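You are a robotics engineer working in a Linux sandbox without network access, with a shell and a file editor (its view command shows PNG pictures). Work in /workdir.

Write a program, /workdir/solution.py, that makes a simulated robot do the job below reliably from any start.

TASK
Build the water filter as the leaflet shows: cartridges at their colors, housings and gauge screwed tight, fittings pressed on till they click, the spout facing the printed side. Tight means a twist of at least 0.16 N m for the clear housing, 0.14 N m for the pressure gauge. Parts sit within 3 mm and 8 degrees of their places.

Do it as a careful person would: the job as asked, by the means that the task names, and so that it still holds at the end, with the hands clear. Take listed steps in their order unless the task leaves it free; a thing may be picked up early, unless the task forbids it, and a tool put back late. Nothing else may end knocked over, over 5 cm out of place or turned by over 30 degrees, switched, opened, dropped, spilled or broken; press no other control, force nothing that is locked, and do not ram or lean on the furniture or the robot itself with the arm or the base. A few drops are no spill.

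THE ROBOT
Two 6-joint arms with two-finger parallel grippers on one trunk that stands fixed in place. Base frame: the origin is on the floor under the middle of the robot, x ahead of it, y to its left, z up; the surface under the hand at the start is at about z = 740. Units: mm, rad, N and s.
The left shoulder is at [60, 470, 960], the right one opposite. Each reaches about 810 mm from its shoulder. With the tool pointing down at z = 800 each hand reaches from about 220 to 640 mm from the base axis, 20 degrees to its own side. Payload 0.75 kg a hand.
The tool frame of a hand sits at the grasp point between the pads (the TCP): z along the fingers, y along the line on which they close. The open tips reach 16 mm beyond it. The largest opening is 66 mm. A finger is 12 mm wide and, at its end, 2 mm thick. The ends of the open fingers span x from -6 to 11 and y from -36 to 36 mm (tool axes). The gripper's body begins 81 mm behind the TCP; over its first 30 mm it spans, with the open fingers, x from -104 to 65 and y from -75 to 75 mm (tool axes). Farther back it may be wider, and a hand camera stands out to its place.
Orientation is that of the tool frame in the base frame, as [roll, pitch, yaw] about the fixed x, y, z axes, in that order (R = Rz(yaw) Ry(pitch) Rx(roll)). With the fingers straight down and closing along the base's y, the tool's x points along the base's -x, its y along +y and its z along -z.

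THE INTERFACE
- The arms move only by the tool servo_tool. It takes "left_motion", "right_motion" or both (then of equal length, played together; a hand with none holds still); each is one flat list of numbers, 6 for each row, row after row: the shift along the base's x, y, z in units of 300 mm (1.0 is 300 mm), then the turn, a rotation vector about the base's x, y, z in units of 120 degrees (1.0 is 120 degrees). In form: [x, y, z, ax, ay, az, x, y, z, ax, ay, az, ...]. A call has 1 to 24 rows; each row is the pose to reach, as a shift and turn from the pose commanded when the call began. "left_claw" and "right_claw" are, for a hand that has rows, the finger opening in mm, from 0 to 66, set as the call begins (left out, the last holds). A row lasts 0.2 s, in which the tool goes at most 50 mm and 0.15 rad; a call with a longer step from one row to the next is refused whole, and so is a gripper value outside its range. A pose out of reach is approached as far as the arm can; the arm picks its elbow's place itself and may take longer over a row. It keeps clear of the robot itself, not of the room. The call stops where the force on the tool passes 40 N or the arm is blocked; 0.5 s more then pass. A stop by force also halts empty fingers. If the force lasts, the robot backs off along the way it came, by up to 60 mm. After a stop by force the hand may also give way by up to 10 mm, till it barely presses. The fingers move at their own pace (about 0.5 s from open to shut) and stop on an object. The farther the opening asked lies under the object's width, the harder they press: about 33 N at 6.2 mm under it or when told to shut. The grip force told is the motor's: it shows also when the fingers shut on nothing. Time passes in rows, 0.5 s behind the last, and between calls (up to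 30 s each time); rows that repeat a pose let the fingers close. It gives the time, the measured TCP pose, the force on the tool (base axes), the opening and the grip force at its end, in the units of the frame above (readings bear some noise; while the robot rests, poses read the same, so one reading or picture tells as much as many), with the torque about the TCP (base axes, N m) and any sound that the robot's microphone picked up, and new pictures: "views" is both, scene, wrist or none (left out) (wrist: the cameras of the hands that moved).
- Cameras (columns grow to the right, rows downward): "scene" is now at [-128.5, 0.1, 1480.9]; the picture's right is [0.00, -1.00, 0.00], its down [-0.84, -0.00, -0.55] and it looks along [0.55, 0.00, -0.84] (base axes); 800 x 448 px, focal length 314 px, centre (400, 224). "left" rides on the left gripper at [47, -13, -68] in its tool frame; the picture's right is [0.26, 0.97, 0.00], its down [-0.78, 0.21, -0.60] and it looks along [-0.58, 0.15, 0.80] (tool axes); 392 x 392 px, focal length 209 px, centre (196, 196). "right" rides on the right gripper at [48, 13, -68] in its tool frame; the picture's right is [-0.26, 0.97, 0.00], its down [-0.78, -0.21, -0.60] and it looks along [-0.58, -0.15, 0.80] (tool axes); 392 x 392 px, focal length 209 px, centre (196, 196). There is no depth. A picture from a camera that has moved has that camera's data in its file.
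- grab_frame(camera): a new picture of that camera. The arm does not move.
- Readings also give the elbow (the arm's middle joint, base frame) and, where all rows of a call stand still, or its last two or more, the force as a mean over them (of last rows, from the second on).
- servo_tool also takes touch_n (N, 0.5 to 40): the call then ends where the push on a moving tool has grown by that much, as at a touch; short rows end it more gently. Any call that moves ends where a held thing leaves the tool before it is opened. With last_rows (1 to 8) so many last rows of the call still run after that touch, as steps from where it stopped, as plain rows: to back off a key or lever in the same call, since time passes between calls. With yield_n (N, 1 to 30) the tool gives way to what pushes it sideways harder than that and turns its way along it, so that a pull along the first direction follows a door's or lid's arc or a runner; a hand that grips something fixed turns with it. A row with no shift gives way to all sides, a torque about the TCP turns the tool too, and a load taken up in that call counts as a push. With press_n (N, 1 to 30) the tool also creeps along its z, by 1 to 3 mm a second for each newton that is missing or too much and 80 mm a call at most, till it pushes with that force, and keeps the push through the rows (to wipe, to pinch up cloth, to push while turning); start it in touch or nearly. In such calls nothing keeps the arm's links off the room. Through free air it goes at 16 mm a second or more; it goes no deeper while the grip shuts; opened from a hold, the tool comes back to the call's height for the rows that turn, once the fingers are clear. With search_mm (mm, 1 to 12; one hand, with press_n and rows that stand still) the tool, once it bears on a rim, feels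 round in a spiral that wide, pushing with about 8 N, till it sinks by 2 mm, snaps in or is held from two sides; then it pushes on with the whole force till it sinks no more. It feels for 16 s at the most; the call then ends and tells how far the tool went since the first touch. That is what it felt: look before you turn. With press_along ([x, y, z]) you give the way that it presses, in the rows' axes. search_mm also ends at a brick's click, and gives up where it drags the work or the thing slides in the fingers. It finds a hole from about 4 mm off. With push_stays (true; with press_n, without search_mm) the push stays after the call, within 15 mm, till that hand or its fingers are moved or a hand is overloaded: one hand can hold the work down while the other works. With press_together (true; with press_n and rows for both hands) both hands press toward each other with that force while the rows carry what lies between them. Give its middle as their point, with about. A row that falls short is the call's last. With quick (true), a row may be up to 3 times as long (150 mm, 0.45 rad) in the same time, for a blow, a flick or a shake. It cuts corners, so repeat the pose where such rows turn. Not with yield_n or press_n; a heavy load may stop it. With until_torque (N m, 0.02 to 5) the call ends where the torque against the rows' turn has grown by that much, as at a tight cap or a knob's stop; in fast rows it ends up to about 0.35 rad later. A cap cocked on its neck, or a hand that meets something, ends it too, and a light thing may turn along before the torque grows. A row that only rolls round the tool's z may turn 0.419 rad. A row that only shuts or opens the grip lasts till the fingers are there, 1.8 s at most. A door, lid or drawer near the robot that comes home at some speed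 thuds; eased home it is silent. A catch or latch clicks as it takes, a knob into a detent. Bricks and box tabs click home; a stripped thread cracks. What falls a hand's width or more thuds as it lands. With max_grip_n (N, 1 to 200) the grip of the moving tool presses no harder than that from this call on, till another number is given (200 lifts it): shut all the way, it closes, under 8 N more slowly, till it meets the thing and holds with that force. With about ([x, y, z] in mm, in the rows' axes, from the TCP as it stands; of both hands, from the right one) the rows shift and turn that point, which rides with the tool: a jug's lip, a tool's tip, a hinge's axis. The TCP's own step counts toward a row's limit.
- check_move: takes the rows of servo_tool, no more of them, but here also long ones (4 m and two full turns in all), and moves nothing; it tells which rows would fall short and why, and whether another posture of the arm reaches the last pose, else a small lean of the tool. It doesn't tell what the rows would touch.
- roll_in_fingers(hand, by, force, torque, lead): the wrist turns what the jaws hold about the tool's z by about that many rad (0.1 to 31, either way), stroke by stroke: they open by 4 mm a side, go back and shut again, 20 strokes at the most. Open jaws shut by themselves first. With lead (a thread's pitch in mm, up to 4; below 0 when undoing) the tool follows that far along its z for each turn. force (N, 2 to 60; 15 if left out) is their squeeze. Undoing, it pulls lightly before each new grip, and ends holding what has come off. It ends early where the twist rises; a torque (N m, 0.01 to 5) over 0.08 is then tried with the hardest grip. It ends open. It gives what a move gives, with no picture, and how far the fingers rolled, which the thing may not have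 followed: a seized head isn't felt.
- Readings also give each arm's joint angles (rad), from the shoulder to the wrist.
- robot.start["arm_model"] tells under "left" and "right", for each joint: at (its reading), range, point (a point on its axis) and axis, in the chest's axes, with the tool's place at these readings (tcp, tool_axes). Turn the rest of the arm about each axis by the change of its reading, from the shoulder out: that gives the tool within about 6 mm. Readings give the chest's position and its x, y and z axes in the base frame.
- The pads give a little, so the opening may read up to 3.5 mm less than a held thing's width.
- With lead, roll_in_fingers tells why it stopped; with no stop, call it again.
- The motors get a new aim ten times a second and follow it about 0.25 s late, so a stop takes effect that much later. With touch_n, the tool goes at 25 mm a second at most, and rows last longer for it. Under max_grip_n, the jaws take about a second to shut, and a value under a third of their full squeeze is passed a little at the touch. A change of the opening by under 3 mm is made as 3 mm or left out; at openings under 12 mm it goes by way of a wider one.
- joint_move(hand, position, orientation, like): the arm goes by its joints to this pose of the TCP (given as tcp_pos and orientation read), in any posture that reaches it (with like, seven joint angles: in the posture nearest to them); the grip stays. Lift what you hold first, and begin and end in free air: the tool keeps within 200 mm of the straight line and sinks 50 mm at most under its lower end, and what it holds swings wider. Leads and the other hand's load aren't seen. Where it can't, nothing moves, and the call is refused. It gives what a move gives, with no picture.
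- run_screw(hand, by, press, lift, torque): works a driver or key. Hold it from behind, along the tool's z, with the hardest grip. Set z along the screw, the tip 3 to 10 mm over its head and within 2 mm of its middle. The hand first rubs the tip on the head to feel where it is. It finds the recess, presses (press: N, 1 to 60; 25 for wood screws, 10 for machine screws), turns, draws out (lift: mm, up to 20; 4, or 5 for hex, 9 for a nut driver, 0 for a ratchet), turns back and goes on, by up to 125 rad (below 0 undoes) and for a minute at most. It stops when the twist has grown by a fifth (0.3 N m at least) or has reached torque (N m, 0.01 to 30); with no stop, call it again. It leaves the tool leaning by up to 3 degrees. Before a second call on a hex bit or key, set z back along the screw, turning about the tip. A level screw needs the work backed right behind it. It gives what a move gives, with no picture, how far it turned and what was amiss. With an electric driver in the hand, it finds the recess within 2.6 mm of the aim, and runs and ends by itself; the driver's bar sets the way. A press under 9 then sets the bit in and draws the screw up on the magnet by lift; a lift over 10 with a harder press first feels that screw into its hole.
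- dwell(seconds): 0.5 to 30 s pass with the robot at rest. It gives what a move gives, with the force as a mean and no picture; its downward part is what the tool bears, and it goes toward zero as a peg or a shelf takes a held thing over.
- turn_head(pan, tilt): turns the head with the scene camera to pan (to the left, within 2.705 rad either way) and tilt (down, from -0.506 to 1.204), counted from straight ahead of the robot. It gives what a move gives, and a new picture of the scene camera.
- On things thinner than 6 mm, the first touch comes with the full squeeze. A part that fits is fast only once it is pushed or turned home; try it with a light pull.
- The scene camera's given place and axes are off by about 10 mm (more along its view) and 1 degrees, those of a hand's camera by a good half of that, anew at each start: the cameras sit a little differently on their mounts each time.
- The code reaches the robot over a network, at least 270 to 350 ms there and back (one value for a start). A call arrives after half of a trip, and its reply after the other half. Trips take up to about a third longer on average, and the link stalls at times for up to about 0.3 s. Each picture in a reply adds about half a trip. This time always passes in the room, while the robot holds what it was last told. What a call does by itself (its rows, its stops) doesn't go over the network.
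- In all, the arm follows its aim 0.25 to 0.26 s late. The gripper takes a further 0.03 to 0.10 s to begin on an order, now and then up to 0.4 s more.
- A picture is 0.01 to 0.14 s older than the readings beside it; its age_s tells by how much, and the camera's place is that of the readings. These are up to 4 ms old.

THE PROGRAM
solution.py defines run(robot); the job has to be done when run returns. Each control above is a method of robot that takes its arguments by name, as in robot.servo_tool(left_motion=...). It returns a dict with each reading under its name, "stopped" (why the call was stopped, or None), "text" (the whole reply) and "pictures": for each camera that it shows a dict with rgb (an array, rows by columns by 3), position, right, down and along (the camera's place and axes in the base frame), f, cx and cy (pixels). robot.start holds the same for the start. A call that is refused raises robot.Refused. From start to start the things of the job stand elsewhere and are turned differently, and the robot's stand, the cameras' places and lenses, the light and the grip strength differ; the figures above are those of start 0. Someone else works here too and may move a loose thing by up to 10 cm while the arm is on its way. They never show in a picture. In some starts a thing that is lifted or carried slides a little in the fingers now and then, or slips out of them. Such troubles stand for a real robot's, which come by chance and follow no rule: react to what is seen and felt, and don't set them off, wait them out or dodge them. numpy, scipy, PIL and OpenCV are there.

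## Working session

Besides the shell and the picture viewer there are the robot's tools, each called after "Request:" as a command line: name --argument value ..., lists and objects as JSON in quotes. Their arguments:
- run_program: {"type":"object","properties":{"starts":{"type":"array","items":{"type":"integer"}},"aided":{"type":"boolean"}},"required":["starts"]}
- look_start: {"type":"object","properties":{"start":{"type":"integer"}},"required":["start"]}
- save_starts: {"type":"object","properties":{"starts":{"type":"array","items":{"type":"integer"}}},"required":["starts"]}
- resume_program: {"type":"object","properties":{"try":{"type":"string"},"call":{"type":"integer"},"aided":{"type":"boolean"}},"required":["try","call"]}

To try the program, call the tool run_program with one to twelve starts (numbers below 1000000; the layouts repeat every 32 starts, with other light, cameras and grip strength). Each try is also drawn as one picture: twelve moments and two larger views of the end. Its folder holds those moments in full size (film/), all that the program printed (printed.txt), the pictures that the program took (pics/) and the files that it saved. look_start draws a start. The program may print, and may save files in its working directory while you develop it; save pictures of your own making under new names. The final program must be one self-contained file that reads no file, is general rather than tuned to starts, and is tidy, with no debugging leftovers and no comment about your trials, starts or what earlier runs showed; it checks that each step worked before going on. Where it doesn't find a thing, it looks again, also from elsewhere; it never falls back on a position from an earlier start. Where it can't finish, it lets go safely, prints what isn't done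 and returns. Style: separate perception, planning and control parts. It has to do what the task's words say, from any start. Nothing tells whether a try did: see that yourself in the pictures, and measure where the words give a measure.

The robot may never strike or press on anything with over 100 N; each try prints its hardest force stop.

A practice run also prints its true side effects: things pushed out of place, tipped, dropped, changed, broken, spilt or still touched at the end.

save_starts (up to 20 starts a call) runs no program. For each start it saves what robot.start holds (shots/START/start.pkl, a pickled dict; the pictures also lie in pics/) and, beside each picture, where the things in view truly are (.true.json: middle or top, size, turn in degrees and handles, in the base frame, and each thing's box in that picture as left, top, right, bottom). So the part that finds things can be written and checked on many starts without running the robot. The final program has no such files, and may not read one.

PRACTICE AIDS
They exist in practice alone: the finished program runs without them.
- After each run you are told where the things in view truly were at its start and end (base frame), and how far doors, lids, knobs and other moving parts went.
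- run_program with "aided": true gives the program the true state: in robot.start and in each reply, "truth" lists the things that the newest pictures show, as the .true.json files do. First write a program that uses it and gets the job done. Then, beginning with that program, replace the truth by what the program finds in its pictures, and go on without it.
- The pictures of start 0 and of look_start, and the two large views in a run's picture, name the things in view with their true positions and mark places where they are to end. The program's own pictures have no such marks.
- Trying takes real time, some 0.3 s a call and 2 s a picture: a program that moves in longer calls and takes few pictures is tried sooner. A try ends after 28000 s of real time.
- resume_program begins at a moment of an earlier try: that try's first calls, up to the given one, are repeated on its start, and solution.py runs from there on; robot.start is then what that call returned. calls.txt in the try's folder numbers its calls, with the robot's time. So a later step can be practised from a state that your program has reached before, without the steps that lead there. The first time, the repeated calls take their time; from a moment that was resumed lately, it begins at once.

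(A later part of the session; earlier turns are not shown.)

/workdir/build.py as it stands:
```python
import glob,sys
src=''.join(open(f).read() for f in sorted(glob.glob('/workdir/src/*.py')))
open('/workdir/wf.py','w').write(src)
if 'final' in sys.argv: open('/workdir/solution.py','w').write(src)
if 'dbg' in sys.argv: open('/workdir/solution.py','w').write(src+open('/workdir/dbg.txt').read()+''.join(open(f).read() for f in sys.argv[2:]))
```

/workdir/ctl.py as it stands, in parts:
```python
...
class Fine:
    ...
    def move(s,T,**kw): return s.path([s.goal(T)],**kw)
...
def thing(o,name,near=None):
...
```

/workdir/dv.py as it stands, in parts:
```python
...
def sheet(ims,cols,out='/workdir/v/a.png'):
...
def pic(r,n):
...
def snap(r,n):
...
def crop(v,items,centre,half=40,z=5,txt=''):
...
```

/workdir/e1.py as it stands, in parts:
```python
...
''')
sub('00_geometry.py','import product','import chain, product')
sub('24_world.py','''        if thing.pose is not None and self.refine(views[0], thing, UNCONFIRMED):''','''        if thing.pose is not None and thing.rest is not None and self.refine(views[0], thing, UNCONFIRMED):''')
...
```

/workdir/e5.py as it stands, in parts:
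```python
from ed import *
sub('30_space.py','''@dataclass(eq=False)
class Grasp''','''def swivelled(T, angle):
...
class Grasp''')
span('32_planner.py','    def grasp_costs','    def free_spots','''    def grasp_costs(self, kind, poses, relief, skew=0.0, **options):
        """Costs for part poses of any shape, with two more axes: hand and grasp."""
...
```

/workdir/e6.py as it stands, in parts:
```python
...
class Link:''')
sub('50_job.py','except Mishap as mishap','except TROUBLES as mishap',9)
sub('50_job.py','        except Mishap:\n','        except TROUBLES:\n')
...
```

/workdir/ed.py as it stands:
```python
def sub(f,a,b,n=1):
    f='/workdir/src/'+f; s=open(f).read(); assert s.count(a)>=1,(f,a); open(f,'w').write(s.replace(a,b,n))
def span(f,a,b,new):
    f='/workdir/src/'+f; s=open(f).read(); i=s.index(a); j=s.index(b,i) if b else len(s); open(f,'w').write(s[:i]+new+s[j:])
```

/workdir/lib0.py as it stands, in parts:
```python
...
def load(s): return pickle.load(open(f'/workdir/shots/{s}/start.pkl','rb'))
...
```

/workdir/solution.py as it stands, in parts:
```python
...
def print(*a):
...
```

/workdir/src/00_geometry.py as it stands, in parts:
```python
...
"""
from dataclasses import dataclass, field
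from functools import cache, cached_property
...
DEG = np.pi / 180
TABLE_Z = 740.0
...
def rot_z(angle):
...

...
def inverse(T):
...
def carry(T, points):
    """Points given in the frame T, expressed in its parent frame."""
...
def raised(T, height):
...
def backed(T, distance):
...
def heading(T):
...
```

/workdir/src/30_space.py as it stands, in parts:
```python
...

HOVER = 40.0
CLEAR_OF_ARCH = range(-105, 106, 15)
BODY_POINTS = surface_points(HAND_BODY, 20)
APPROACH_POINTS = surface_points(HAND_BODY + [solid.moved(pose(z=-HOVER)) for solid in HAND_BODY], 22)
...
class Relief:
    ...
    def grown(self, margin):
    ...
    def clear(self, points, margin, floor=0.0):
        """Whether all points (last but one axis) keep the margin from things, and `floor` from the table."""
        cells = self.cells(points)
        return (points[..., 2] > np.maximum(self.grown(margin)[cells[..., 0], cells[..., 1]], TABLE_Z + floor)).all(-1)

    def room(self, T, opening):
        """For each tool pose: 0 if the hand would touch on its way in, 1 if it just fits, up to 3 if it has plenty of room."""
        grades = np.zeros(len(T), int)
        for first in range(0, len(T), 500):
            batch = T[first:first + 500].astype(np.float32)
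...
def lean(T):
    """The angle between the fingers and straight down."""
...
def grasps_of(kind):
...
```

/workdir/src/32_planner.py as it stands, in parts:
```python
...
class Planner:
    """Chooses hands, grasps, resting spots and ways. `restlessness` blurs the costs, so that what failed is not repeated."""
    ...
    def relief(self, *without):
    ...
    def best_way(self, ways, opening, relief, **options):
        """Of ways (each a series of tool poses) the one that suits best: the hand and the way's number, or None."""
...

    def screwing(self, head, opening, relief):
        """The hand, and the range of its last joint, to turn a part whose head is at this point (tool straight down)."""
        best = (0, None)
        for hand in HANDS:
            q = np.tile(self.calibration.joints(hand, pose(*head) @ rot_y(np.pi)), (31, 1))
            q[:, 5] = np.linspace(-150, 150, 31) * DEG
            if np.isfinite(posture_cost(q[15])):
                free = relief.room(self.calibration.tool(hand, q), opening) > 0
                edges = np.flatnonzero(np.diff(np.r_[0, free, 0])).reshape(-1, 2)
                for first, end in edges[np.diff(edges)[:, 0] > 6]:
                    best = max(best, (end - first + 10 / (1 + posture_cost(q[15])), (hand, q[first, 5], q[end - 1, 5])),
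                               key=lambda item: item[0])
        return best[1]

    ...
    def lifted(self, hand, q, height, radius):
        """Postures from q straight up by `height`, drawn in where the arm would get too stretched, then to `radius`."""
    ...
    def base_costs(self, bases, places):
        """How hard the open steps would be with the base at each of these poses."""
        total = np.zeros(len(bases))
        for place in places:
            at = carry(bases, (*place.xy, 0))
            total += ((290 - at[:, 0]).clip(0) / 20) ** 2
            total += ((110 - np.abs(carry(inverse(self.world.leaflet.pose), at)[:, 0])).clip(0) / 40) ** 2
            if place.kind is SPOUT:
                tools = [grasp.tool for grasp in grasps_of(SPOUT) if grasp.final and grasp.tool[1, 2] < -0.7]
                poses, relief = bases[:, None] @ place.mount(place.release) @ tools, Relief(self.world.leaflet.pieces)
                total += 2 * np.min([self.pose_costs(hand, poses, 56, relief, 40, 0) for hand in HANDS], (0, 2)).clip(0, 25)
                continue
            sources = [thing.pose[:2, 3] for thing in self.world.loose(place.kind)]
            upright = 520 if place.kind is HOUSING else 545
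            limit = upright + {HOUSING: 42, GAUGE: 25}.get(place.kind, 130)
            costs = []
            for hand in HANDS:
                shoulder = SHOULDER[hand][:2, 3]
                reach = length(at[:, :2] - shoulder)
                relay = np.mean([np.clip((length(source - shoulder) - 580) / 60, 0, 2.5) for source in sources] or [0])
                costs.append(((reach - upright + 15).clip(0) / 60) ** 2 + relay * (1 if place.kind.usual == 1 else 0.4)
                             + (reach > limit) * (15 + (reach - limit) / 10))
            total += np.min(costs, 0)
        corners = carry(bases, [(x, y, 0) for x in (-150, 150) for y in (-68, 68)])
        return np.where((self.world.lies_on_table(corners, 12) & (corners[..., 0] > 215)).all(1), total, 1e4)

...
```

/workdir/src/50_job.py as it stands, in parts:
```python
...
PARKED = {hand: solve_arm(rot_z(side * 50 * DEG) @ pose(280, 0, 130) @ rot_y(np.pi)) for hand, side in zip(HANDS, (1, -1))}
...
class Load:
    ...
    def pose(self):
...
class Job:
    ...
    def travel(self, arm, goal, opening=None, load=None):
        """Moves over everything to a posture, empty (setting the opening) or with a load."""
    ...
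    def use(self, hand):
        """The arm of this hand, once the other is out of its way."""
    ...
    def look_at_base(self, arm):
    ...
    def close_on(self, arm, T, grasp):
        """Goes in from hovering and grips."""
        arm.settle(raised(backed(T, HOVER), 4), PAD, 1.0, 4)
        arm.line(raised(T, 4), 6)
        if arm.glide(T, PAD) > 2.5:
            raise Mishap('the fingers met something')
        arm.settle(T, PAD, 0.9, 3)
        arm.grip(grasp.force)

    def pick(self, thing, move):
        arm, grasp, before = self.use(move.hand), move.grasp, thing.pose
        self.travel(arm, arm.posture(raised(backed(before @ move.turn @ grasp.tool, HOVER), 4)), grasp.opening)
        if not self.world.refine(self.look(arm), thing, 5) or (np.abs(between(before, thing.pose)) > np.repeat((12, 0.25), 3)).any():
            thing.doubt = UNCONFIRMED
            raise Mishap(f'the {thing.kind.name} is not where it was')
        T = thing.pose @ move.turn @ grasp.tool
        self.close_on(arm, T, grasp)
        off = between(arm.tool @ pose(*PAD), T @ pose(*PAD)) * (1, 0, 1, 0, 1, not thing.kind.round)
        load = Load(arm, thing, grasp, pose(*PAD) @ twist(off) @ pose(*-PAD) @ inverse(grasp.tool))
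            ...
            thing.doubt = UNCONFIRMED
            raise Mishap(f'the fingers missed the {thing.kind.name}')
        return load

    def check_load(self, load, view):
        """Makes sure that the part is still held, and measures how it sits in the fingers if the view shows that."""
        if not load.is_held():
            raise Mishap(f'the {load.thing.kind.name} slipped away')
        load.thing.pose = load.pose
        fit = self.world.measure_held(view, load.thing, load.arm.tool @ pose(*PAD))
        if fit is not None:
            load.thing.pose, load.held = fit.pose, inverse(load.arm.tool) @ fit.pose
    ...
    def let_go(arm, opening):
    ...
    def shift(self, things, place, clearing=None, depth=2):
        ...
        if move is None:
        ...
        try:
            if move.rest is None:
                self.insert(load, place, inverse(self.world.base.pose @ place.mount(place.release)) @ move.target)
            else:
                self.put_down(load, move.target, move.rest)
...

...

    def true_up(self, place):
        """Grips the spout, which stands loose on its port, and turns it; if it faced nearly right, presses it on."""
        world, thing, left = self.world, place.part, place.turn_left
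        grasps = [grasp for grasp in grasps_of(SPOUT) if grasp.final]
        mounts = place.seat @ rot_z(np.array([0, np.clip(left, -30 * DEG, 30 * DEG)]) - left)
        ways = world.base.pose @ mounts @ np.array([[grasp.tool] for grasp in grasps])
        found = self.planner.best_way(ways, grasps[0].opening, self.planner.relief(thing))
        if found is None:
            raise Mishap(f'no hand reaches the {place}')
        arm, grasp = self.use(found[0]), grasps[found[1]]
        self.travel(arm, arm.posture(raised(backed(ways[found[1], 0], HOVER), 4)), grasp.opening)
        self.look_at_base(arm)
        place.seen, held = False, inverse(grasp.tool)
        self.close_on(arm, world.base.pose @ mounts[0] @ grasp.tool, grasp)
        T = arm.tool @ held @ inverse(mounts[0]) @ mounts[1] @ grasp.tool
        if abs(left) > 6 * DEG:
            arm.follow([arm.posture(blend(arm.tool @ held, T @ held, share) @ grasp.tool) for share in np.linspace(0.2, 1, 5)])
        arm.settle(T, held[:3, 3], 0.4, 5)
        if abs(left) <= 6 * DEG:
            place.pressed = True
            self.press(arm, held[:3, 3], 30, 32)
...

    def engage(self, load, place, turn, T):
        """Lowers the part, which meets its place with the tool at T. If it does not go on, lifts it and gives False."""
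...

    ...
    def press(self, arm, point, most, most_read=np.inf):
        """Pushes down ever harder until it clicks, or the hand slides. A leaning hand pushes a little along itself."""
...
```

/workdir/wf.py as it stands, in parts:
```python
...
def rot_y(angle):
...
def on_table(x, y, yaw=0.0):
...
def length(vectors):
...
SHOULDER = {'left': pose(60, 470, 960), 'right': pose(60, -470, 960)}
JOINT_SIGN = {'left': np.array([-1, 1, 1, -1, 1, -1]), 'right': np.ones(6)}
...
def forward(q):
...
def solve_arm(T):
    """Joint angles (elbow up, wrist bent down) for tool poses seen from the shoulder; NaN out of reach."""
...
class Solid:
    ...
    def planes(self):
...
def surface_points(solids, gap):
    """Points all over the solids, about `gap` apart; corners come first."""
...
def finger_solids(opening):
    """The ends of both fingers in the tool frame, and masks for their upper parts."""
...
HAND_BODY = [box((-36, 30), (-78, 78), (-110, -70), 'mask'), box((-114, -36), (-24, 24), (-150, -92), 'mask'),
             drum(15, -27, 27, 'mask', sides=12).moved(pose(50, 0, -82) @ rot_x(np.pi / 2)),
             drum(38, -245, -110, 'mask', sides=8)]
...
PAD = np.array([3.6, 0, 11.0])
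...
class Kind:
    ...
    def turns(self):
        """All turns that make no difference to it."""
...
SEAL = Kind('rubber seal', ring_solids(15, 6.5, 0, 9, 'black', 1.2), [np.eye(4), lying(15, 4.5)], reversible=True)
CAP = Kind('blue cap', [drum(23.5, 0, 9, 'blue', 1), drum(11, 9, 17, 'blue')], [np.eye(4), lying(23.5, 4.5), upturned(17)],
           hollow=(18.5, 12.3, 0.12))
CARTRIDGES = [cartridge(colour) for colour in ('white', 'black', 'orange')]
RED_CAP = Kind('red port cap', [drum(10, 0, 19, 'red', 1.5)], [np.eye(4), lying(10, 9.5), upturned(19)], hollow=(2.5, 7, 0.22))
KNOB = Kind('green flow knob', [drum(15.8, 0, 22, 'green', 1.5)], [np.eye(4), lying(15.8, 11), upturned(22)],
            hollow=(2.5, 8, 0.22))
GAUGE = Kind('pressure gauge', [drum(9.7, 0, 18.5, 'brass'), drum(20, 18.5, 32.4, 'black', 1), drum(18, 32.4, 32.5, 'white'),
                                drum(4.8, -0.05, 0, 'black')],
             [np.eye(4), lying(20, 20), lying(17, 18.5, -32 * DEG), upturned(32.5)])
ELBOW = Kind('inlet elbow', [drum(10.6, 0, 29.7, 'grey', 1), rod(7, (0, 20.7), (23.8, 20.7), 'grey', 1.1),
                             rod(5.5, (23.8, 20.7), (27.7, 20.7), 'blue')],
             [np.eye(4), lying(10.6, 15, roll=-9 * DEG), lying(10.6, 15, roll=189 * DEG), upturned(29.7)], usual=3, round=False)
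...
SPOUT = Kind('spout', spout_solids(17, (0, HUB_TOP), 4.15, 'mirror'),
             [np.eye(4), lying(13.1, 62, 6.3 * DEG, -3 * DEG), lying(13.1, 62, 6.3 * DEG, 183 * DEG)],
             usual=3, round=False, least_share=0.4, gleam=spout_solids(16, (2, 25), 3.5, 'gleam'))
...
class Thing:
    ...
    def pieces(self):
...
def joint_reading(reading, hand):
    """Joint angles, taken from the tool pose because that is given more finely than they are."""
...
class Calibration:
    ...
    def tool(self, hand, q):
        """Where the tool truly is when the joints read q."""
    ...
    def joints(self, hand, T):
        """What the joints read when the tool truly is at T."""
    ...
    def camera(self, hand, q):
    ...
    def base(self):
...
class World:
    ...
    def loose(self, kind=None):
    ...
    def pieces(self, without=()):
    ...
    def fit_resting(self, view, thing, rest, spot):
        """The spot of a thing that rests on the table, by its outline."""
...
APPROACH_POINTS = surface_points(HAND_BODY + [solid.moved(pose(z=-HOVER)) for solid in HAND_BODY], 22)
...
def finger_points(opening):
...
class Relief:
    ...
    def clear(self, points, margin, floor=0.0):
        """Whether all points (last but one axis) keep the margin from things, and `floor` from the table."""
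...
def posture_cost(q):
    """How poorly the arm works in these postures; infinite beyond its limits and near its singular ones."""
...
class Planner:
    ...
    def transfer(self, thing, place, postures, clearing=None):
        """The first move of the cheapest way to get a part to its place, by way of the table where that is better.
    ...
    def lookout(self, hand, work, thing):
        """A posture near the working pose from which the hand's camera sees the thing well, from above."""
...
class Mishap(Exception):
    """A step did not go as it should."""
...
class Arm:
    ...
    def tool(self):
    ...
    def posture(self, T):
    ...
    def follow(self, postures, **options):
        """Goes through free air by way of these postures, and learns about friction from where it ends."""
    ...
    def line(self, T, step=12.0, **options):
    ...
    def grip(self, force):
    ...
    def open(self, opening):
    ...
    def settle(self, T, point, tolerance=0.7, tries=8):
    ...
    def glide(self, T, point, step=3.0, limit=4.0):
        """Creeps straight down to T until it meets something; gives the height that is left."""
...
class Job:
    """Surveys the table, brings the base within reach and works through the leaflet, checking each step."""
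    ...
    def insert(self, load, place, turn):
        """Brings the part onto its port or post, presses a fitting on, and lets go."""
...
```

```bash
cd /workdir && head -20 src/00_geometry.py && python3 - <<'E'
from ed import *
sub('30_space.py','''        """Whether all points (last but one axis) keep the margin from things, and `floor` from the table."""
        cells = self.cells(points)
        return (points[..., 2] > np.maximum(self.grown(margin)[cells[..., 0], cells[..., 1]], TABLE_Z + floor)).all(-1)
''','''        """Whether all points (last but one axis) keep the margin from things, and `floor` from the table.

        Fingertips fit into the gap between the table and the robot's platform.
        """
        cells, in_gap = self.cells(points), (points[..., 0] < CLEAR_OF_PLATFORM) & (points[..., 2] < 762)
        tops = np.where(in_gap, 0, self.grown(margin)[cells[..., 0], cells[..., 1]])
        return (points[..., 2] > np.maximum(tops, TABLE_Z + floor)).all(-1)
''')
sub('30_space.py','HOVER = 40.0\n','HOVER = 40.0\nCLEAR_OF_PLATFORM = 197.0\n')
sub('50_job.py','''        """Goes in from hovering and grips."""
        arm.settle(raised(backed(T, HOVER), 4), PAD, 1.0, 4)
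        arm.line(raised(T, 4), 6)
        if arm.glide(T, PAD) > 2.5:
            raise Mishap('the fingers met something')
        arm.settle(T, PAD, 0.9, 3)
        arm.grip(grasp.force)
''','''        """Goes in from hovering and grips; gives the pose aimed at, which is higher if the fingertips touch down early."""
        arm.settle(raised(backed(T, HOVER), 4), PAD, 1.0, 4)
        arm.line(raised(T, 4), 6)
        left = arm.glide(T, PAD)
        if left > 4:
            raise Mishap('the fingers met something')
        if left > 0.6:
            T = raised(T, left + 1.2)
        arm.settle(T, PAD, 0.9 if left <= 0.6 else 0.5, 3)
        arm.grip(grasp.force)
        return T
''')
sub('50_job.py','''        T = thing.pose @ move.turn @ grasp.tool
        self.close_on(arm, T, grasp)
''','''        T = self.close_on(arm, thing.pose @ move.turn @ grasp.tool, grasp)
''')
sub('50_job.py','''            raise Mishap(f'the fingers missed the {thing.kind.name}')
        return load
''','''            raise Mishap(f'the fingers missed the {thing.kind.name}')
        return load

    @staticmethod
    def draw_out(load):
        """Draws a part out from under the edge of the robot's platform, so that it can be lifted."""
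        way = CLEAR_OF_PLATFORM - carry(load.pose, load.thing.kind.vertices)[:, 0].min()
        if way > 0:
            load.arm.line(pose(way, 0, 3) @ load.arm.tool, 5)
''')
sub('50_job.py','''        try:
            if move.rest is None:
''','''        try:
            self.draw_out(load)
            if move.rest is None:
''')
span('50_job.py','    def true_up','    def engage','''    def true_up(self, place):
        """Grips the spout, which stands loose on its port, and turns it; if it faced nearly right, presses it on."""
        world, found = self.world, self.planner.swivelling(place)
        if found is None:
            raise Mishap(f'no hand reaches the {place}')
        arm, grasp, mount, turn = self.use(found[0]), *found[1:]
        self.travel(arm, arm.posture(raised(backed(world.base.pose @ mount @ grasp.tool, HOVER), 4)), grasp.opening)
        self.look_at_base(arm)
        place.seen, held = False, inverse(grasp.tool)
        self.close_on(arm, world.base.pose @ mount @ grasp.tool, grasp)
        way = arm.tool @ held @ rot_z(turn * np.linspace(0.2, 1, 5)) @ grasp.tool
        if abs(turn) > 6 * DEG:
            arm.follow([arm.posture(T) for T in way])
        arm.settle(way[-1], held[:3, 3], 0.4, 5)
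        if abs(place.turn_left) <= 6 * DEG:
            place.pressed = True
            self.press(arm, held[:3, 3], 30, 32)
        self.let_go(arm, grasp.opening)

''')
sub('32_planner.py','''    def screwing(self''','''    def swivelling(self, place):
        """The hand and grasp to turn the spout on its port, its pose on the base, and the turn that there is room for."""
        grasps = [replace(grasp, tool=rot_z(offset * DEG) @ grasp.tool)
                  for grasp in grasps_of(SPOUT) if grasp.final for offset in (-5, 0, 5)]
        mount, tools = place.seat @ rot_z(-place.turn_left), np.array([[grasp.tool] for grasp in grasps])
        for most in np.array([30, 12, 6, 3]) * DEG:
            turn = np.clip(place.turn_left, -most, most)
            found = self.best_way(self.world.base.pose @ mount @ rot_z(np.array([0, turn])) @ tools,
                                  grasps[0].opening, self.relief(place.part))
            if found is not None:
                return found[0], grasps[found[1]], mount, turn
        return None

    def screwing(self''')
sub('32_planner.py','''                tools = [grasp.tool for grasp in grasps_of(SPOUT) if grasp.final and grasp.tool[1, 2] < -0.7]
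''','''                tools = [rot_z(turn * DEG) @ grasp.tool for grasp in grasps_of(SPOUT) for turn in (-8, 0, 8)
                         if grasp.final and grasp.tool[1, 2] < 0 and abs(grasp.tool[0, 2]) < 0.01]
''')
sub('00_geometry.py','from dataclasses import dataclass, field','from dataclasses import dataclass, field, replace')
E
cat > t74.py <<'E'
from dv import *
W,P=snap('040_start34',1694); pl=Planner(W); f=pl.swivelling(P[-1]); print(f[0],lean(f[1].tool)/DEG,heading(f[1].tool)/DEG,f[3]/DEG)
arch=surface_points(SPOUT.solids[1:],2); arch=arch[arch[:,2]>40]
for g in grasps_of(SPOUT):
    if g.final and 80<heading(g.tool)/DEG<95:
        for off in (-25,-20,-15,0,15,20,25,30):
            T=rot_z(off*DEG)@g.tool; p=np.c_[carry(inverse(T),arch),np.ones(len(arch))]
            print('%d/%d: %.1f %.1f'%(lean(T)/DEG,round(heading(T)/DEG),min((p@s.planes.T).max(1).min() for s in HAND_BODY),min((p@s.planes.T).max(1).min() for w in (34,56) for s in finger_solids(w))),end=' | ')
        print()
import glob
for f in sorted(glob.glob('runs/040_start82/s*.pkl')): print(f,end=' ')
print()
W,v,o=pic('040_start82',max(int(f[-7:-4]) for f in glob.glob('runs/040_start82/p*.pkl')))
E
python3 t74.py; sed -n 95,125p runs/040_start82/t.txt | cut -c1-170
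```

```text
"""Builds the three-stage water filter with two arms, as its leaflet shows.

The file has five parts: models (shapes and arm kinematics), perception (what is where), planning
(which hand, which grasp, which way), control (moving the soft arms precisely) and the job itself.
Lengths are in mm, angles in rad, forces in N; poses are 4x4 matrices.
"""
from dataclasses import dataclass, field
from functools import cache, cached_property
from itertools import chain, product

import cv2
import numpy as np
from scipy.optimize import nnls
from scipy.spatial import ConvexHull
from scipy.spatial.transform import Rotation

DEG = np.pi / 180
TABLE_Z = 740.0
HANDS = ('left', 'right')

left 50.0 110.0 4.518697010823747
45/65: 3.7 4.4 | 45/70: 6.5 6.9 | 45/75: 9.3 9.4 | 45/90: 18.0 13.8 | 45/105: 18.3 13.9 | 45/110: 18.3 13.9 | 45/115: 18.3 13.9 | 45/120: 18.2 13.9 | 
50/65: 8.7 10.2 | 50/70: 11.6 12.4 | 50/75: 14.8 13.9 | 50/90: 23.2 13.9 | 50/105: 23.7 13.9 | 50/110: 23.6 13.9 | 50/115: 23.5 14.0 | 50/120: 23.4 13.9 | 
54/65: 13.8 14.0 | 54/70: 16.9 13.9 | 54/75: 19.8 13.9 | 54/90: 28.5 13.9 | 54/105: 28.5 13.9 | 54/110: 28.5 14.0 | 54/115: 28.5 14.1 | 54/120: 28.5 14.0 | 
runs/040_start82/s125.pkl runs/040_start82/s147.pkl runs/040_start82/s160.pkl runs/040_start82/s173.pkl runs/040_start82/s215.pkl runs/040_start82/s290.pkl runs/040_start82/s291.pkl runs/040_start82/s305.pkl runs/040_start82/s339.pkl runs/040_start82/s347.pkl runs/040_start82/s355.pkl runs/040_start82/s363.pkl runs/040_start82/s371.pkl runs/040_start82/s379.pkl runs/040_start82/s387.pkl runs/040_start82/s395.pkl 
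STEP red port cap    [305 p54 568s]
    base p55 share 0.99 n241 moved [ 0.  0. -0.] est-true [ 4.2 -1.5] -0.2
    discover p55 [('red port cap', None)]
    discover p56 [('red port cap', None)]
    discover p57 [('red port cap', None)]
    discover p58 [('red port cap', None)]
    discover p59 [('red port cap', None)]
    discover p60 [('red port cap', None)]
    discover p61 [('red port cap', None)]
    discover p62 [('red port cap', [189.0, -341.0])]
    refine p63 red port cap r25 ok share 0.81 n13 [ 189.1 -341. ] rest 0 est-true [-1.8 -1.6  0.5] tilt 0/0
!! Mishap: no hand can take the red port cap [334 p63 626s]
STEP red port cap    [339 p63 633s]
    base p64 share 0.99 n241 moved [-0.  0. -0.] est-true [ 4.2 -1.5] -0.2
    refine p65 red port cap r25 ok share 1.00 n19 [ 190.2 -340.3] rest 0 est-true [-0.7 -0.9  0.5] tilt 0/0
!! Mishap: no hand can take the red port cap [342 p65 641s]
STEP red port cap    [347 p65 648s]
    base p66 share 0.99 n241 moved [ 0. -0.  0.] est-true [ 4.1 -1.5] -0.2
    refine p67 red port cap r25 ok share 0.81 n13 [ 190.3 -340.4] rest 0 est-true [-0.6 -1.1  0.5] tilt 0/0
!! Mishap: no hand can take the red port cap [350 p67 656s]
STEP red port cap    [355 p67 662s]
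    base p68 share 0.99 n241 moved [-0.  0.  0.] est-true [ 4.2 -1.5] -0.2
    refine p69 red port cap r25 ok share 0.88 n15 [ 189.9 -339.8] rest 0 est-true [-1.  -0.5  0.5] tilt 0/0
!! Mishap: no hand can take the red port cap [358 p69 670s]
STEP red port cap    [363 p69 676s]
    base p70 share 0.99 n241 moved [ 0. -0.  0.] est-true [ 4.1 -1.5] -0.2
    refine p71 red port cap r25 ok share 0.89 n16 [ 189.6 -340.4] rest 0 est-true [-1.2 -1.   0.5] tilt 0/0
!! Mishap: no hand can take the red port cap [366 p71 684s]
STEP red port cap    [371 p71 689s]
    base p72 share 0.99 n241 moved [-0. -0.  0.] est-true [ 4.1 -1.5] -0.2
    refine p73 red port cap r25 ok share 0.95 n18 [ 190.  -340.9] rest 0 est-true [-0.9 -1.5  0.5] tilt 0/0
```

```bash
cd /workdir && python3 - <<'E'
from ed import *
sub('50_job.py','''        if left > 0.6:
            T = raised(T, left + 1.2)
        arm.settle(T, PAD, 0.9 if left <= 0.6 else 0.5, 3)
''','''        T = raised(T, left + 2) if left > 0.6 else T
        arm.settle(T, PAD, 0.9, 3)
''')
E
cat > t75.py <<'E'
from dv import *
W,P=snap('040_start82',347); pl=Planner(W)
for kind in (RED_CAP,KNOB,SEAL,CAP,GAUGE,CARTRIDGES[0]):
    t=W.loose(kind)[0]; place=[p for p in P if p.kind is kind][0]; old=t.pose
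    W.loose(RED_CAP)[0].pose=on_table(600,-100)
    out=[]
    for y in (-340,-120):
      for x in (176,180,184,188,192,198,204,210):
        t.pose=on_table(x,y); t.doubt=2
        m=pl.transfer(t,place,PARKED)
        if m is None: continue
        T=t.pose@m.turn@m.grasp.tool
        out.append('y%d x%d %s lean %.0f c%.0f rest %s look %s'%(y,x,m.hand,lean(T)/DEG,m.cost,m.rest,pl.lookout(m.hand,T,t) is not None)); break
    t.pose=old
    print(kind.name,out,flush=True)
E
time python3 t75.py
```

```text
red port cap ['y-340 x198 right lean 35 c6 rest 0 look True', 'y-120 x198 right lean 30 c4 rest None look True']
green flow knob ['y-340 x198 right lean 35 c5 rest 0 look True', 'y-120 x198 right lean 30 c4 rest None look True']
rubber seal ['y-340 x192 right lean 40 c6 rest 0 look True', 'y-120 x198 right lean 30 c4 rest None look True']
blue cap ['y-340 x198 right lean 30 c6 rest 0 look True', 'y-120 x198 right lean 40 c5 rest None look True']
pressure gauge ['y-340 x204 right lean 20 c2 rest None look True', 'y-120 x204 right lean 20 c2 rest None look True']
white cartridge ['y-340 x204 right lean 30 c3 rest None look True', 'y-120 x204 right lean 30 c3 rest None look True']
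real	0m28.671s
user	0m27.608s
sys	0m0.415s
```

```bash
cd /workdir && cat src/10_models.py | sed -n 1,147p | grep -n -A22 "def finger_solids\|^HAND_BODY\|^PAD" | head -70; cat > t76.py <<'E'
from dv import *
W,P=snap('040_start82',347); pl=Planner(W); t=W.loose(RED_CAP)[0]; R=pl.relief(t); print(t.pose[:3,3])
for g in grasps_of(RED_CAP):
    T=t.pose@t.kind.turns@g.tool
    for k in np.flatnonzero((T[:,0,2]<-.3)&(abs(T[:,1,2])<.05)&(T[:,2,2]<0)):
        f=carry(T[k],finger_points(round(g.opening))); b=carry(T[k],APPROACH_POINTS)
        bad=[p.round().tolist() for p in f if not R.clear(p[None],2.5,1.2)]; bb=[p.round().tolist() for p in b if not R.clear(p[None],8,6)]
        q=W.calibration.joints('right',T[k])
        print(round(lean(T[k])/DEG),'camdown' if T[k][2,0]<0 else 'camup',carry(T[k],PAD)[2].round(),len(bad),bad[:2],len(bb),bb[:2],(q/DEG).round(),posture_cost(q).round(1))
E
python3 t76.py
```

```text
117:def finger_solids(opening):
118-    """The ends of both fingers in the tool frame, and masks for their upper parts."""
119-    tip = [(8.5, 0, 16.4), (-1.3, 0, 16.4), (8.5, 1.8, 16.4), (-1.3, 2, 16.4), (13, 2, -8), (-9.3, 2.2, -8),
120-           (13, 11, -8), (-9.3, 11, -8), (18.7, 4, -32), (-18.3, 4.6, -32), (18.7, 22, -32), (-18.3, 19, -32)]
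121-    root = [(x, y, z) for xs, ys, z in (((-20, 22), (1, 22), -24), ((-32, 34), (1, 32), -44), ((-30, 32), (1, 34), -62))
122-            for x in xs for y in ys]
123-    return [Solid((np.array(corners) + (0, opening / 2, 0)) * (1, side, 1), material, material != 'mask')
124-            for corners, material in ((tip, 'black'), (root, 'mask')) for side in (-1, 1)]
125-
126-
127:HAND_BODY = [box((-36, 30), (-78, 78), (-110, -70), 'mask'), box((-114, -36), (-24, 24), (-150, -92), 'mask'),
128-             drum(15, -27, 27, 'mask', sides=12).moved(pose(50, 0, -82) @ rot_x(np.pi / 2)),
129-             drum(38, -245, -110, 'mask', sides=8)]
130-TCP = np.zeros(3)
131:PAD = np.array([3.6, 0, 11.0])
132-FINGERTIP = np.array([3.6, 0, 16.4])
133-
134-PLATE_TOP, BOSS_TOP, POST_TOP, PORT_TOP = 26.0, 40.0, 70.0, 39.0
135-POSTS = [(x, 28.0) for x in (-88.0, 0.0, 88.0)]
136-PORTS = [(x, -44.0) for x in (-124.0, -62.0, 0.0, 62.0, 124.0)]
137-
138-
139-def base_solids():
140-    plate = [(sx * (150 - inset), sy * (68 - inset), z) for sx in (-1, 1) for sy in (-1, 1)
141-             for z, inset in ((3, 1.5), (4.5, 0), (PLATE_TOP - 1.5, 0), (PLATE_TOP, 1.5))]
142-    return ([Solid(np.array(plate), 'white')]
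143-            + [box((x - 34, x + 34), (-22, -6), (PLATE_TOP, PLATE_TOP + 0.1), colour)
144-               for x, colour in ((0, 'black'), (88, 'orange'))]
145-            + [drum(23, PLATE_TOP, BOSS_TOP, 'white', 0, *post) for post in POSTS]
146-            + [drum(5.9, BOSS_TOP, POST_TOP, 'grey', 2, *post) for post in POSTS]
147-            + [drum(4.9, PLATE_TOP, PORT_TOP, 'brass' if k == 1 else 'grey', 1.5, *port) for k, port in enumerate(PORTS)])
[ 190.15 -340.27  740.  ]
90 camup 752.0 68 [[233.0, -377.0, 730.0], [230.0, -376.0, 731.0]] 226 [[391.0, -364.0, 634.0], [381.0, -364.0, 647.0]] [ 22.  64. 104.  21. 102.   2.] 0.3
80 camup 752.0 44 [[236.0, -377.0, 738.0], [233.0, -376.0, 739.0]] 159 [[409.0, -364.0, 671.0], [397.0, -364.0, 682.0]] [ 22.  57. 109.  21.  93.   3.] 0.0
70 camup 752.0 12 [[254.0, -390.0, 737.0], [246.0, -387.0, 739.0]] 93 [[419.0, -364.0, 710.0], [406.0, -364.0, 719.0]] [ 22.  50. 114.  20.  85.   3.] 0.0
60 camup 752.0 0 [] 37 [[388.0, -364.0, 731.0], [373.0, -364.0, 722.0]] [ 23.  43. 120.  20.  76.   4.] 0.0
50 camup 752.0 2 [[192.0, -359.0, 764.0], [192.0, -321.0, 764.0]] 6 [[359.0, -364.0, 741.0], [345.0, -364.0, 728.0]] [ 25.  36. 126.  20.  67.   6.] 0.0
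45 camup 752.0 2 [[191.0, -359.0, 764.0], [191.0, -321.0, 764.0]] 3 [[346.0, -364.0, 742.0], [346.0, -340.0, 742.0]] [ 26.  32. 129.  20.  62.   6.] 0.0
40 camup 752.0 6 [[190.0, -359.0, 764.0], [190.0, -321.0, 764.0]] 0 [] [ 27.  29. 132.  20.  57.   7.] 0.0
35 camup 752.0 6 [[189.0, -359.0, 764.0], [189.0, -321.0, 764.0]] 2 [[197.0, -367.0, 842.0], [197.0, -313.0, 842.0]] [ 28.  26. 135.  19.  53.   8.] 0.0
30 camup 752.0 28 [[188.0, -359.0, 764.0], [188.0, -321.0, 764.0]] 3 [[189.0, -367.0, 843.0], [193.0, -340.0, 842.0]] [ 29.  22. 138.  19.  48.  10.] 0.0
20 camup 752.0 60 [[192.0, -372.0, 777.0], [192.0, -370.0, 771.0]] 16 [[193.0, -418.0, 837.0], [194.0, -404.0, 841.0]] [ 33.  16. 144.  18.  37.  14.] 0.0
20 camdown 752.0 68 [[184.0, -303.0, 800.0], [184.0, -304.0, 796.0]] 18 [[181.0, -262.0, 842.0], [182.0, -276.0, 845.0]] [  34.   15.  146.   18.   37. -165.] 0.2
30 camdown 752.0 42 [[193.0, -303.0, 800.0], [192.0, -304.0, 797.0]] 9 [[196.0, -262.0, 842.0], [198.0, -276.0, 845.0]] [  30.   21.  139.   19.   48. -170.] inf
40 camdown 752.0 10 [[192.0, -311.0, 775.0], [192.0, -320.0, 775.0]] 0 [] [  27.   28.  133.   20.   58. -173.] inf
50 camdown 752.0 2 [[190.0, -321.0, 763.0], [190.0, -359.0, 763.0]] 0 [] [  25.   34.  127.   20.   67. -174.] inf
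60 camdown 752.0 2 [[192.0, -321.0, 763.0], [192.0, -359.0, 763.0]] 12 [[449.0, -324.0, 868.0], [462.0, -329.0, 873.0]] [  23.   41.  121.   20.   76. -176.] inf
70 camdown 752.0 0 [] 40 [[463.0, -305.0, 867.0], [451.0, -305.0, 863.0]] [  22.   49.  115.   20.   85. -176.] inf
80 camdown 752.0 22 [[228.0, -300.0, 740.0], [228.0, -321.0, 740.0]] 84 [[475.0, -326.0, 840.0], [462.0, -329.0, 839.0]] [  22.   56.  110.   21.   94. -177.] inf
90 camup 747.0 92 [[233.0, -377.0, 725.0], [230.0, -376.0, 726.0]] 240 [[391.0, -364.0, 629.0], [381.0, -364.0, 642.0]] [ 22.  65. 103.  21. 102.   2.] 0.5
80 camup 747.0 70 [[236.0, -377.0, 733.0], [233.0, -376.0, 734.0]] 173 [[409.0, -364.0, 666.0], [397.0, -364.0, 677.0]] [ 22.  58. 108.  21.  93.   3.] 0.0
70 camup 747.0 46 [[187.0, -358.0, 741.0], [187.0, -360.0, 741.0]] 111 [[419.0, -364.0, 705.0], [406.0, -364.0, 714.0]] [ 22.  51. 114.  20.  84.   3.] 0.0
60 camup 747.0 8 [[188.0, -358.0, 740.0], [188.0, -360.0, 740.0]] 47 [[423.0, -364.0, 746.0], [388.0, -364.0, 726.0]] [ 23.  44. 119.  20.  76.   4.] 0.0
50 camup 747.0 8 [[189.0, -358.0, 740.0], [189.0, -360.0, 740.0]] 9 [[359.0, -364.0, 736.0], [345.0, -364.0, 723.0]] [ 25.  37. 126.  20.  66.   5.] 0.0
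40 camup 747.0 12 [[190.0, -358.0, 740.0], [190.0, -360.0, 740.0]] 0 [] [ 27.  30. 132.  20.  57.   7.] 0.0
40 camdown 747.0 14 [[190.0, -322.0, 740.0], [190.0, -320.0, 740.0]] 0 [] [  27.   29.  133.   20.   57. -173.] inf
50 camdown 747.0 6 [[189.0, -322.0, 740.0], [189.0, -320.0, 740.0]] 0 [] [  25.   35.  127.   20.   66. -175.] inf
60 camdown 747.0 6 [[188.0, -322.0, 740.0], [188.0, -320.0, 740.0]] 18 [[459.0, -312.0, 874.0], [449.0, -324.0, 863.0]] [  23.   42.  121.   20.   76. -176.] inf
70 camdown 747.0 18 [[187.0, -322.0, 741.0], [187.0, -320.0, 741.0]] 45 [[463.0, -305.0, 862.0], [451.0, -305.0, 858.0]] [  22.   49.  115.   20.   85. -177.] inf
80 camdown 747.0 50 [[201.0, -321.0, 741.0], [196.0, -321.0, 741.0]] 92 [[475.0, -326.0, 835.0], [462.0, -329.0, 834.0]] [  22.   56.  109.   21.   93. -177.] inf
```

```bash
cd /workdir && cat > x_gap.py <<'E'

def run(robot):
    out=open('t.txt','w'); job=Job(robot); arm=job.arms['right']
    for flip in (0,np.pi):
      for ln in (30,40,50):
        R=rot_z(20*DEG*(flip>0))@rot_y(np.pi+ln*DEG)@rot_z(flip)
        def tool(x,z): return pose(x,-340,z)@R@pose(*-PAD)
        q=solve_arm(inverse(SHOULDER['right'])@tool(330,930)); T0=SHOULDER['right']@forward(q)
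        robot.joint_move(hand='right',position=T0[:3,3].tolist(),orientation=Rotation.from_matrix(T0[:3,:3]).as_euler('xyz').tolist(),like=np.insert(q*JOINT_SIGN['right'],2,0).tolist())
        arm.link.reading=robot.servo_tool(right_motion=[0]*6,right_claw=36)
        for z in (752,747):
            res=[]
            for x in (215,205,200,195,190,185,180,175,170):
                a,b=tool(x+50,z+50),tool(x,z)
                r=robot.check_move(right_motion=[v for T in (a,b) for v in (*((T-T0)[:3,3]/300),0,0,0)])
                short='would fall short' in r['text']
                res.append('%d:%s'%(x,'X' if short else 'ok'))
                if short: last=r['text']; break
            _bi.print(flip,ln,z,res,(q/DEG).round(),r['text'][:400].replace('\n',' | '),file=out,flush=True)
E
python3 build.py dbg x_gap.py
```

```text
(no output)
```

Request:
run_program --starts '[34]' --aided true

```text
start 34: the program crashed; ended at 46 s after 87 calls; force stops 0; side effects: none; picture: runs/041_start34/film.png
truly, at the start (base frame, mm): filter base middle [483.0, 32.0, 775.0], turned -11.0 degrees; rubber seal middle [337.0, 189.0, 744.0], turned 138.0 degrees; white cartridge middle [437.0, 535.0, 785.0], turned 54.0 degrees; blue centering cap middle [479.0, 275.0, 748.0], turned 50.0 degrees; rubber seal middle [399.0, 189.0, 744.0], turned 178.0 degrees; black cartridge middle [661.0, 556.0, 785.0], turned -9.0 degrees; blue centering cap middle [363.0, 299.0, 748.0], turned 68.0 degrees; rubber seal middle [547.0, 668.0, 744.0], turned 33.0 degrees; orange cartridge middle [619.0, 349.0, 785.0], turned 136.0 degrees; blue centering cap middle [323.0, 569.0, 748.0], turned -141.0 degrees; inlet elbow middle [459.0, 207.0, 749.0], turned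 -16.0 degrees; red port cap middle [292.0, -270.0, 749.0], turned -154.0 degrees; green flow knob middle [323.0, -192.0, 751.0], turned -170.0 degrees; pressure gauge middle [435.0, -111.0, 756.0], turned -16.0 degrees; clear housing middle [706.0, -150.0, 768.0], turned 137.0 degrees; clear housing middle [545.0, -154.0, 768.0], turned -75.0 degrees
truly, at the end (base frame, mm): filter base middle [483.0, 32.0, 775.0], turned -11.0 degrees; rubber seal middle [337.0, 189.0, 744.0], turned 138.0 degrees; white cartridge middle [437.0, 535.0, 785.0], turned 54.0 degrees; blue centering cap middle [479.0, 275.0, 748.0], turned 50.0 degrees; rubber seal middle [399.0, 189.0, 744.0], turned 178.0 degrees; black cartridge middle [661.0, 556.0, 785.0], turned -9.0 degrees; blue centering cap middle [363.0, 299.0, 748.0], turned 68.0 degrees; rubber seal middle [547.0, 668.0, 744.0], turned 33.0 degrees; orange cartridge middle [619.0, 349.0, 785.0], turned 136.0 degrees; blue centering cap middle [323.0, 569.0, 748.0], turned -141.0 degrees; inlet elbow middle [459.0, 207.0, 749.0], turned -16.0 degrees; red port cap middle [292.0, -270.0, 749.0], turned -154.0 degrees; green flow knob middle [323.0, -192.0, 751.0], turned -170.0 degrees; pressure gauge middle [435.0, -111.0, 756.0], turned -16.0 degrees; clear housing middle [706.0, -150.0, 768.0], turned 137.0 degrees; clear housing middle [545.0, -154.0, 768.0], turned -75.0 degrees
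Traceback (most recent call last):
  File "solution.py", line 2716, in run
    robot.joint_move(hand='right',position=T0[:3,3].tolist(),orientation=Rotation.from_matrix(T0[:3,:3]).as_euler('xyz').tolist(),like=np.insert(q*JOINT_SIGN['right'],2,0).tolist())
    ~~~~~~~~~~~~~~~~^^^^^^^^^^^^^^^^^^^^^^^^^^^^^^^^^^^^^^^^^^^^^^^^^^^^^^^^^^^^^^^^^^^^^^^^^^^^^^^^^^^^^^^^^^^^^^^^^^^^^^^^^^^^^^^^^^^^^^^^^^^^^^^^^^^^^^^^^^^^^^^^^^^^^^^^^^^^^^^^^
Refused: it found no way there; nothing moved
```

```bash
cd /workdir && cut -c1-520 runs/041_start34/t.txt
```

```text
0 30 752 ['215:ok', '205:ok', '200:ok', '195:ok', '190:ok', '185:ok', '180:ok', '175:X'] [ 19.  14. 101.   9.  94.  17.] right hand would fall short: row 2 (row 2: the arm would meet the robot's body; short by 6.0 mm and 0.0 rad; no clear posture reaches the last pose from here; it does with the tool turned by [0.0, 0.524, 0.0] rad about the base axes)
0 30 747 ['215:ok', '205:ok', '200:ok', '195:ok', '190:ok', '185:ok', '180:ok', '175:X'] [ 19.  14. 101.   9.  94.  17.] right hand would fall short: row 2 (row 2: the arm would meet the robot's body; short by 3.0 mm and 0.0 rad; no clear posture reaches the last pose from here; it does with the tool turned by [-0.157, 0.192, 0.087] rad about the base axes)
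0 40 752 ['215:ok', '205:ok', '200:ok', '195:ok', '190:ok', '185:ok', '180:ok', '175:ok', '170:X'] [ 18.  20.  96.  12. 102.  16.] right hand would fall short: row 2 (row 2: the arm would meet the robot's body; short by 13.0 mm and 0.0 rad; no clear posture reaches the last pose from here; it does with the tool turned by [0.0, 0.524, 0.0] rad about the base axes)
0 40 747 ['215:ok', '205:ok', '200:ok', '195:ok', '190:ok', '185:ok', '180:ok', '175:ok', '170:X'] [ 18.  20.  96.  12. 102.  16.] right hand would fall short: row 2 (row 2: the arm would meet the robot's body; short by 4.0 mm and 0.0 rad; no clear posture reaches the last pose from here; it does with the tool turned by [-0.14, 0.192, 0.122] rad about the base axes)
0 50 752 ['215:ok', '205:ok', '200:ok', '195:ok', '190:ok', '185:ok', '180:ok', '175:ok', '170:ok'] [ 17.  26.  91.  14. 111.  16.] every row is in reach
0 50 747 ['215:ok', '205:ok', '200:ok', '195:ok', '190:ok', '185:ok', '180:ok', '175:ok', '170:ok'] [ 17.  26.  91.  14. 111.  16.] every row is in reach
3.141592653589793 30 752 ['215:ok', '205:ok', '200:ok', '195:ok', '190:X'] [  24.   13.  101.    2.   96. -176.] right hand would fall short: row 2 (row 2: the arm would meet the robot's body; short by 4.0 mm and 0.0 rad; no clear posture reaches the last pose from here; it does with the tool turned by [0.209, 0.07, -0.122] rad about the base axes)
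3.141592653589793 30 747 ['215:ok', '205:ok', '200:ok', '195:ok', '190:X'] [  24.   13.  101.    2.   96. -176.] right hand would fall short: row 2 (row 2: the arm would meet the robot's body; short by 4.0 mm and 0.0 rad; no clear posture reaches the last pose from here; it does with the tool turned by [0.209, 0.07, -0.122] rad about the base axes)
3.141592653589793 40 752 ['215:ok', '205:ok', '200:ok', '195:ok', '190:ok', '185:X'] [  24.   20.   95.    3.  105. -176.] right hand would fall short: row 2 (row 2: the arm would meet the robot's body; short by 7.0 mm and 0.0 rad; no clear posture reaches the last pose from here; it does with the tool turned by [0.192, 0.07, -0.175] rad about the base axes)
3.141592653589793 40 747 ['215:ok', '205:ok', '200:ok', '195:ok', '190:ok', '185:X'] [  24.   20.   95.    3.  105. -176.] right hand would fall short: row 2 (row 2: the arm would meet the robot's body; short by 6.0 mm and 0.0 rad; no clear posture reaches the last pose from here; it does with the tool turned by [0.192, 0.07, -0.175] rad about the base axes)
```

```bash
cd /workdir && python3 - <<'E'
from ed import *
sub('30_space.py','''        Fingertips fit into the gap between the table and the robot's platform.
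        """
        cells, in_gap = self.cells(points), (points[..., 0] < CLEAR_OF_PLATFORM) & (points[..., 2] < 762)
        tops = np.where(in_gap, 0, self.grown(margin)[cells[..., 0], cells[..., 1]])
        return (points[..., 2] > np.maximum(tops, TABLE_Z + floor)).all(-1)
''','''        Slanted fingertips fit into the gap between the table and the robot's platform.
        """
        cells, x, z = self.cells(points), points[..., 0], points[..., 2]
        in_gap = (x < CLEAR_OF_PLATFORM) & (z < 762 + 2 * (x - 181).clip(0))
        return (z > np.maximum(self.grown(margin)[cells[..., 0], cells[..., 1]] * ~in_gap, TABLE_Z + floor)).all(-1)
''')
E
time python3 t75.py; (python3 sim.py $(seq 0 15) > simA.txt 2>&1 &) ; (python3 sim.py $(seq 16 31) > simB.txt 2>&1 &)
```

```text
red port cap ['y-340 x188 right lean 40 c6 rest 0 look True', 'y-120 x192 right lean 40 c6 rest 0 look True']
green flow knob ['y-340 x188 right lean 40 c5 rest 0 look True', 'y-120 x192 right lean 40 c6 rest 0 look True']
rubber seal ['y-340 x188 right lean 40 c6 rest 0 look True', 'y-120 x192 right lean 40 c5 rest None look True']
blue cap ['y-340 x188 right lean 35 c6 rest 0 look True', 'y-120 x188 right lean 35 c6 rest 0 look True']
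pressure gauge ['y-340 x192 right lean 35 c6 rest 0 look True', 'y-120 x192 right lean 40 c6 rest None look True']
white cartridge ['y-340 x204 right lean 30 c3 rest None look True', 'y-120 x204 right lean 30 c3 rest None look True']
real	0m28.400s
user	0m27.325s
sys	0m0.470s
```

```bash
cd /workdir && cat > t77.py <<'E'
from dv import *
ims=[]
for n in (31,32,34,35,39,43):
    W,v,o=pic('040_start82',n); t=[t for t in W.parts if t.kind is ELBOW][0]
    if n==32:
        W2,_,o2=pic('040_start82',31); t.pose=W.calibration.tool('right',joint_reading(o,'right'))@inverse(grasps_of(ELBOW)[29].tool); T=t.pose; sh=0
    else:
        f=W.fit_resting(v,t,t.rest,t.spot); T=f.pose@ELBOW.rests[t.rest]; sh=f.share
    d=T[:3,3]-v.camera[:3,3]
    ims.append(crop(v,[(ELBOW.solids,T,W.pieces([t])+v.screens)],carry(T,ELBOW.middle),65,3,'p%d sh%.2f sl%.0f'%(n,sh,np.degrees(np.arccos(-d[2]/length(d))))))
sheet(ims,3)
E
python3 t77.py
```

```text
(no output)
```

View /workdir/v/a.png

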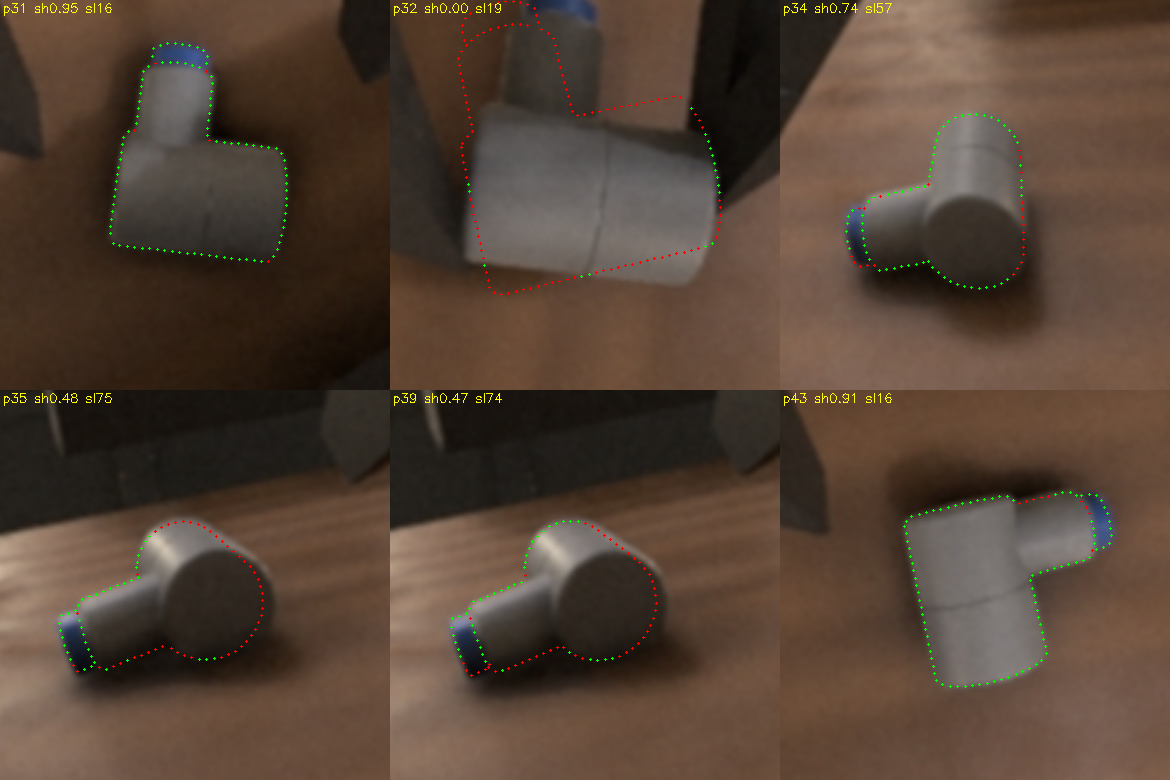

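```bash
cd /workdir && sleep 560; cat simA.txt simB.txt | grep -v "^The filter" | cut -c1-60,330-520 | head -5; wc -l simA.txt simB.txt
```

```text
== 0 []
Traceback (most recent call last):
  File "/workdir/sim.py", line 66, in <module>
    t0=time.time(); W=world(n); print('==',n,[t.kind.name fo
                                                            
```

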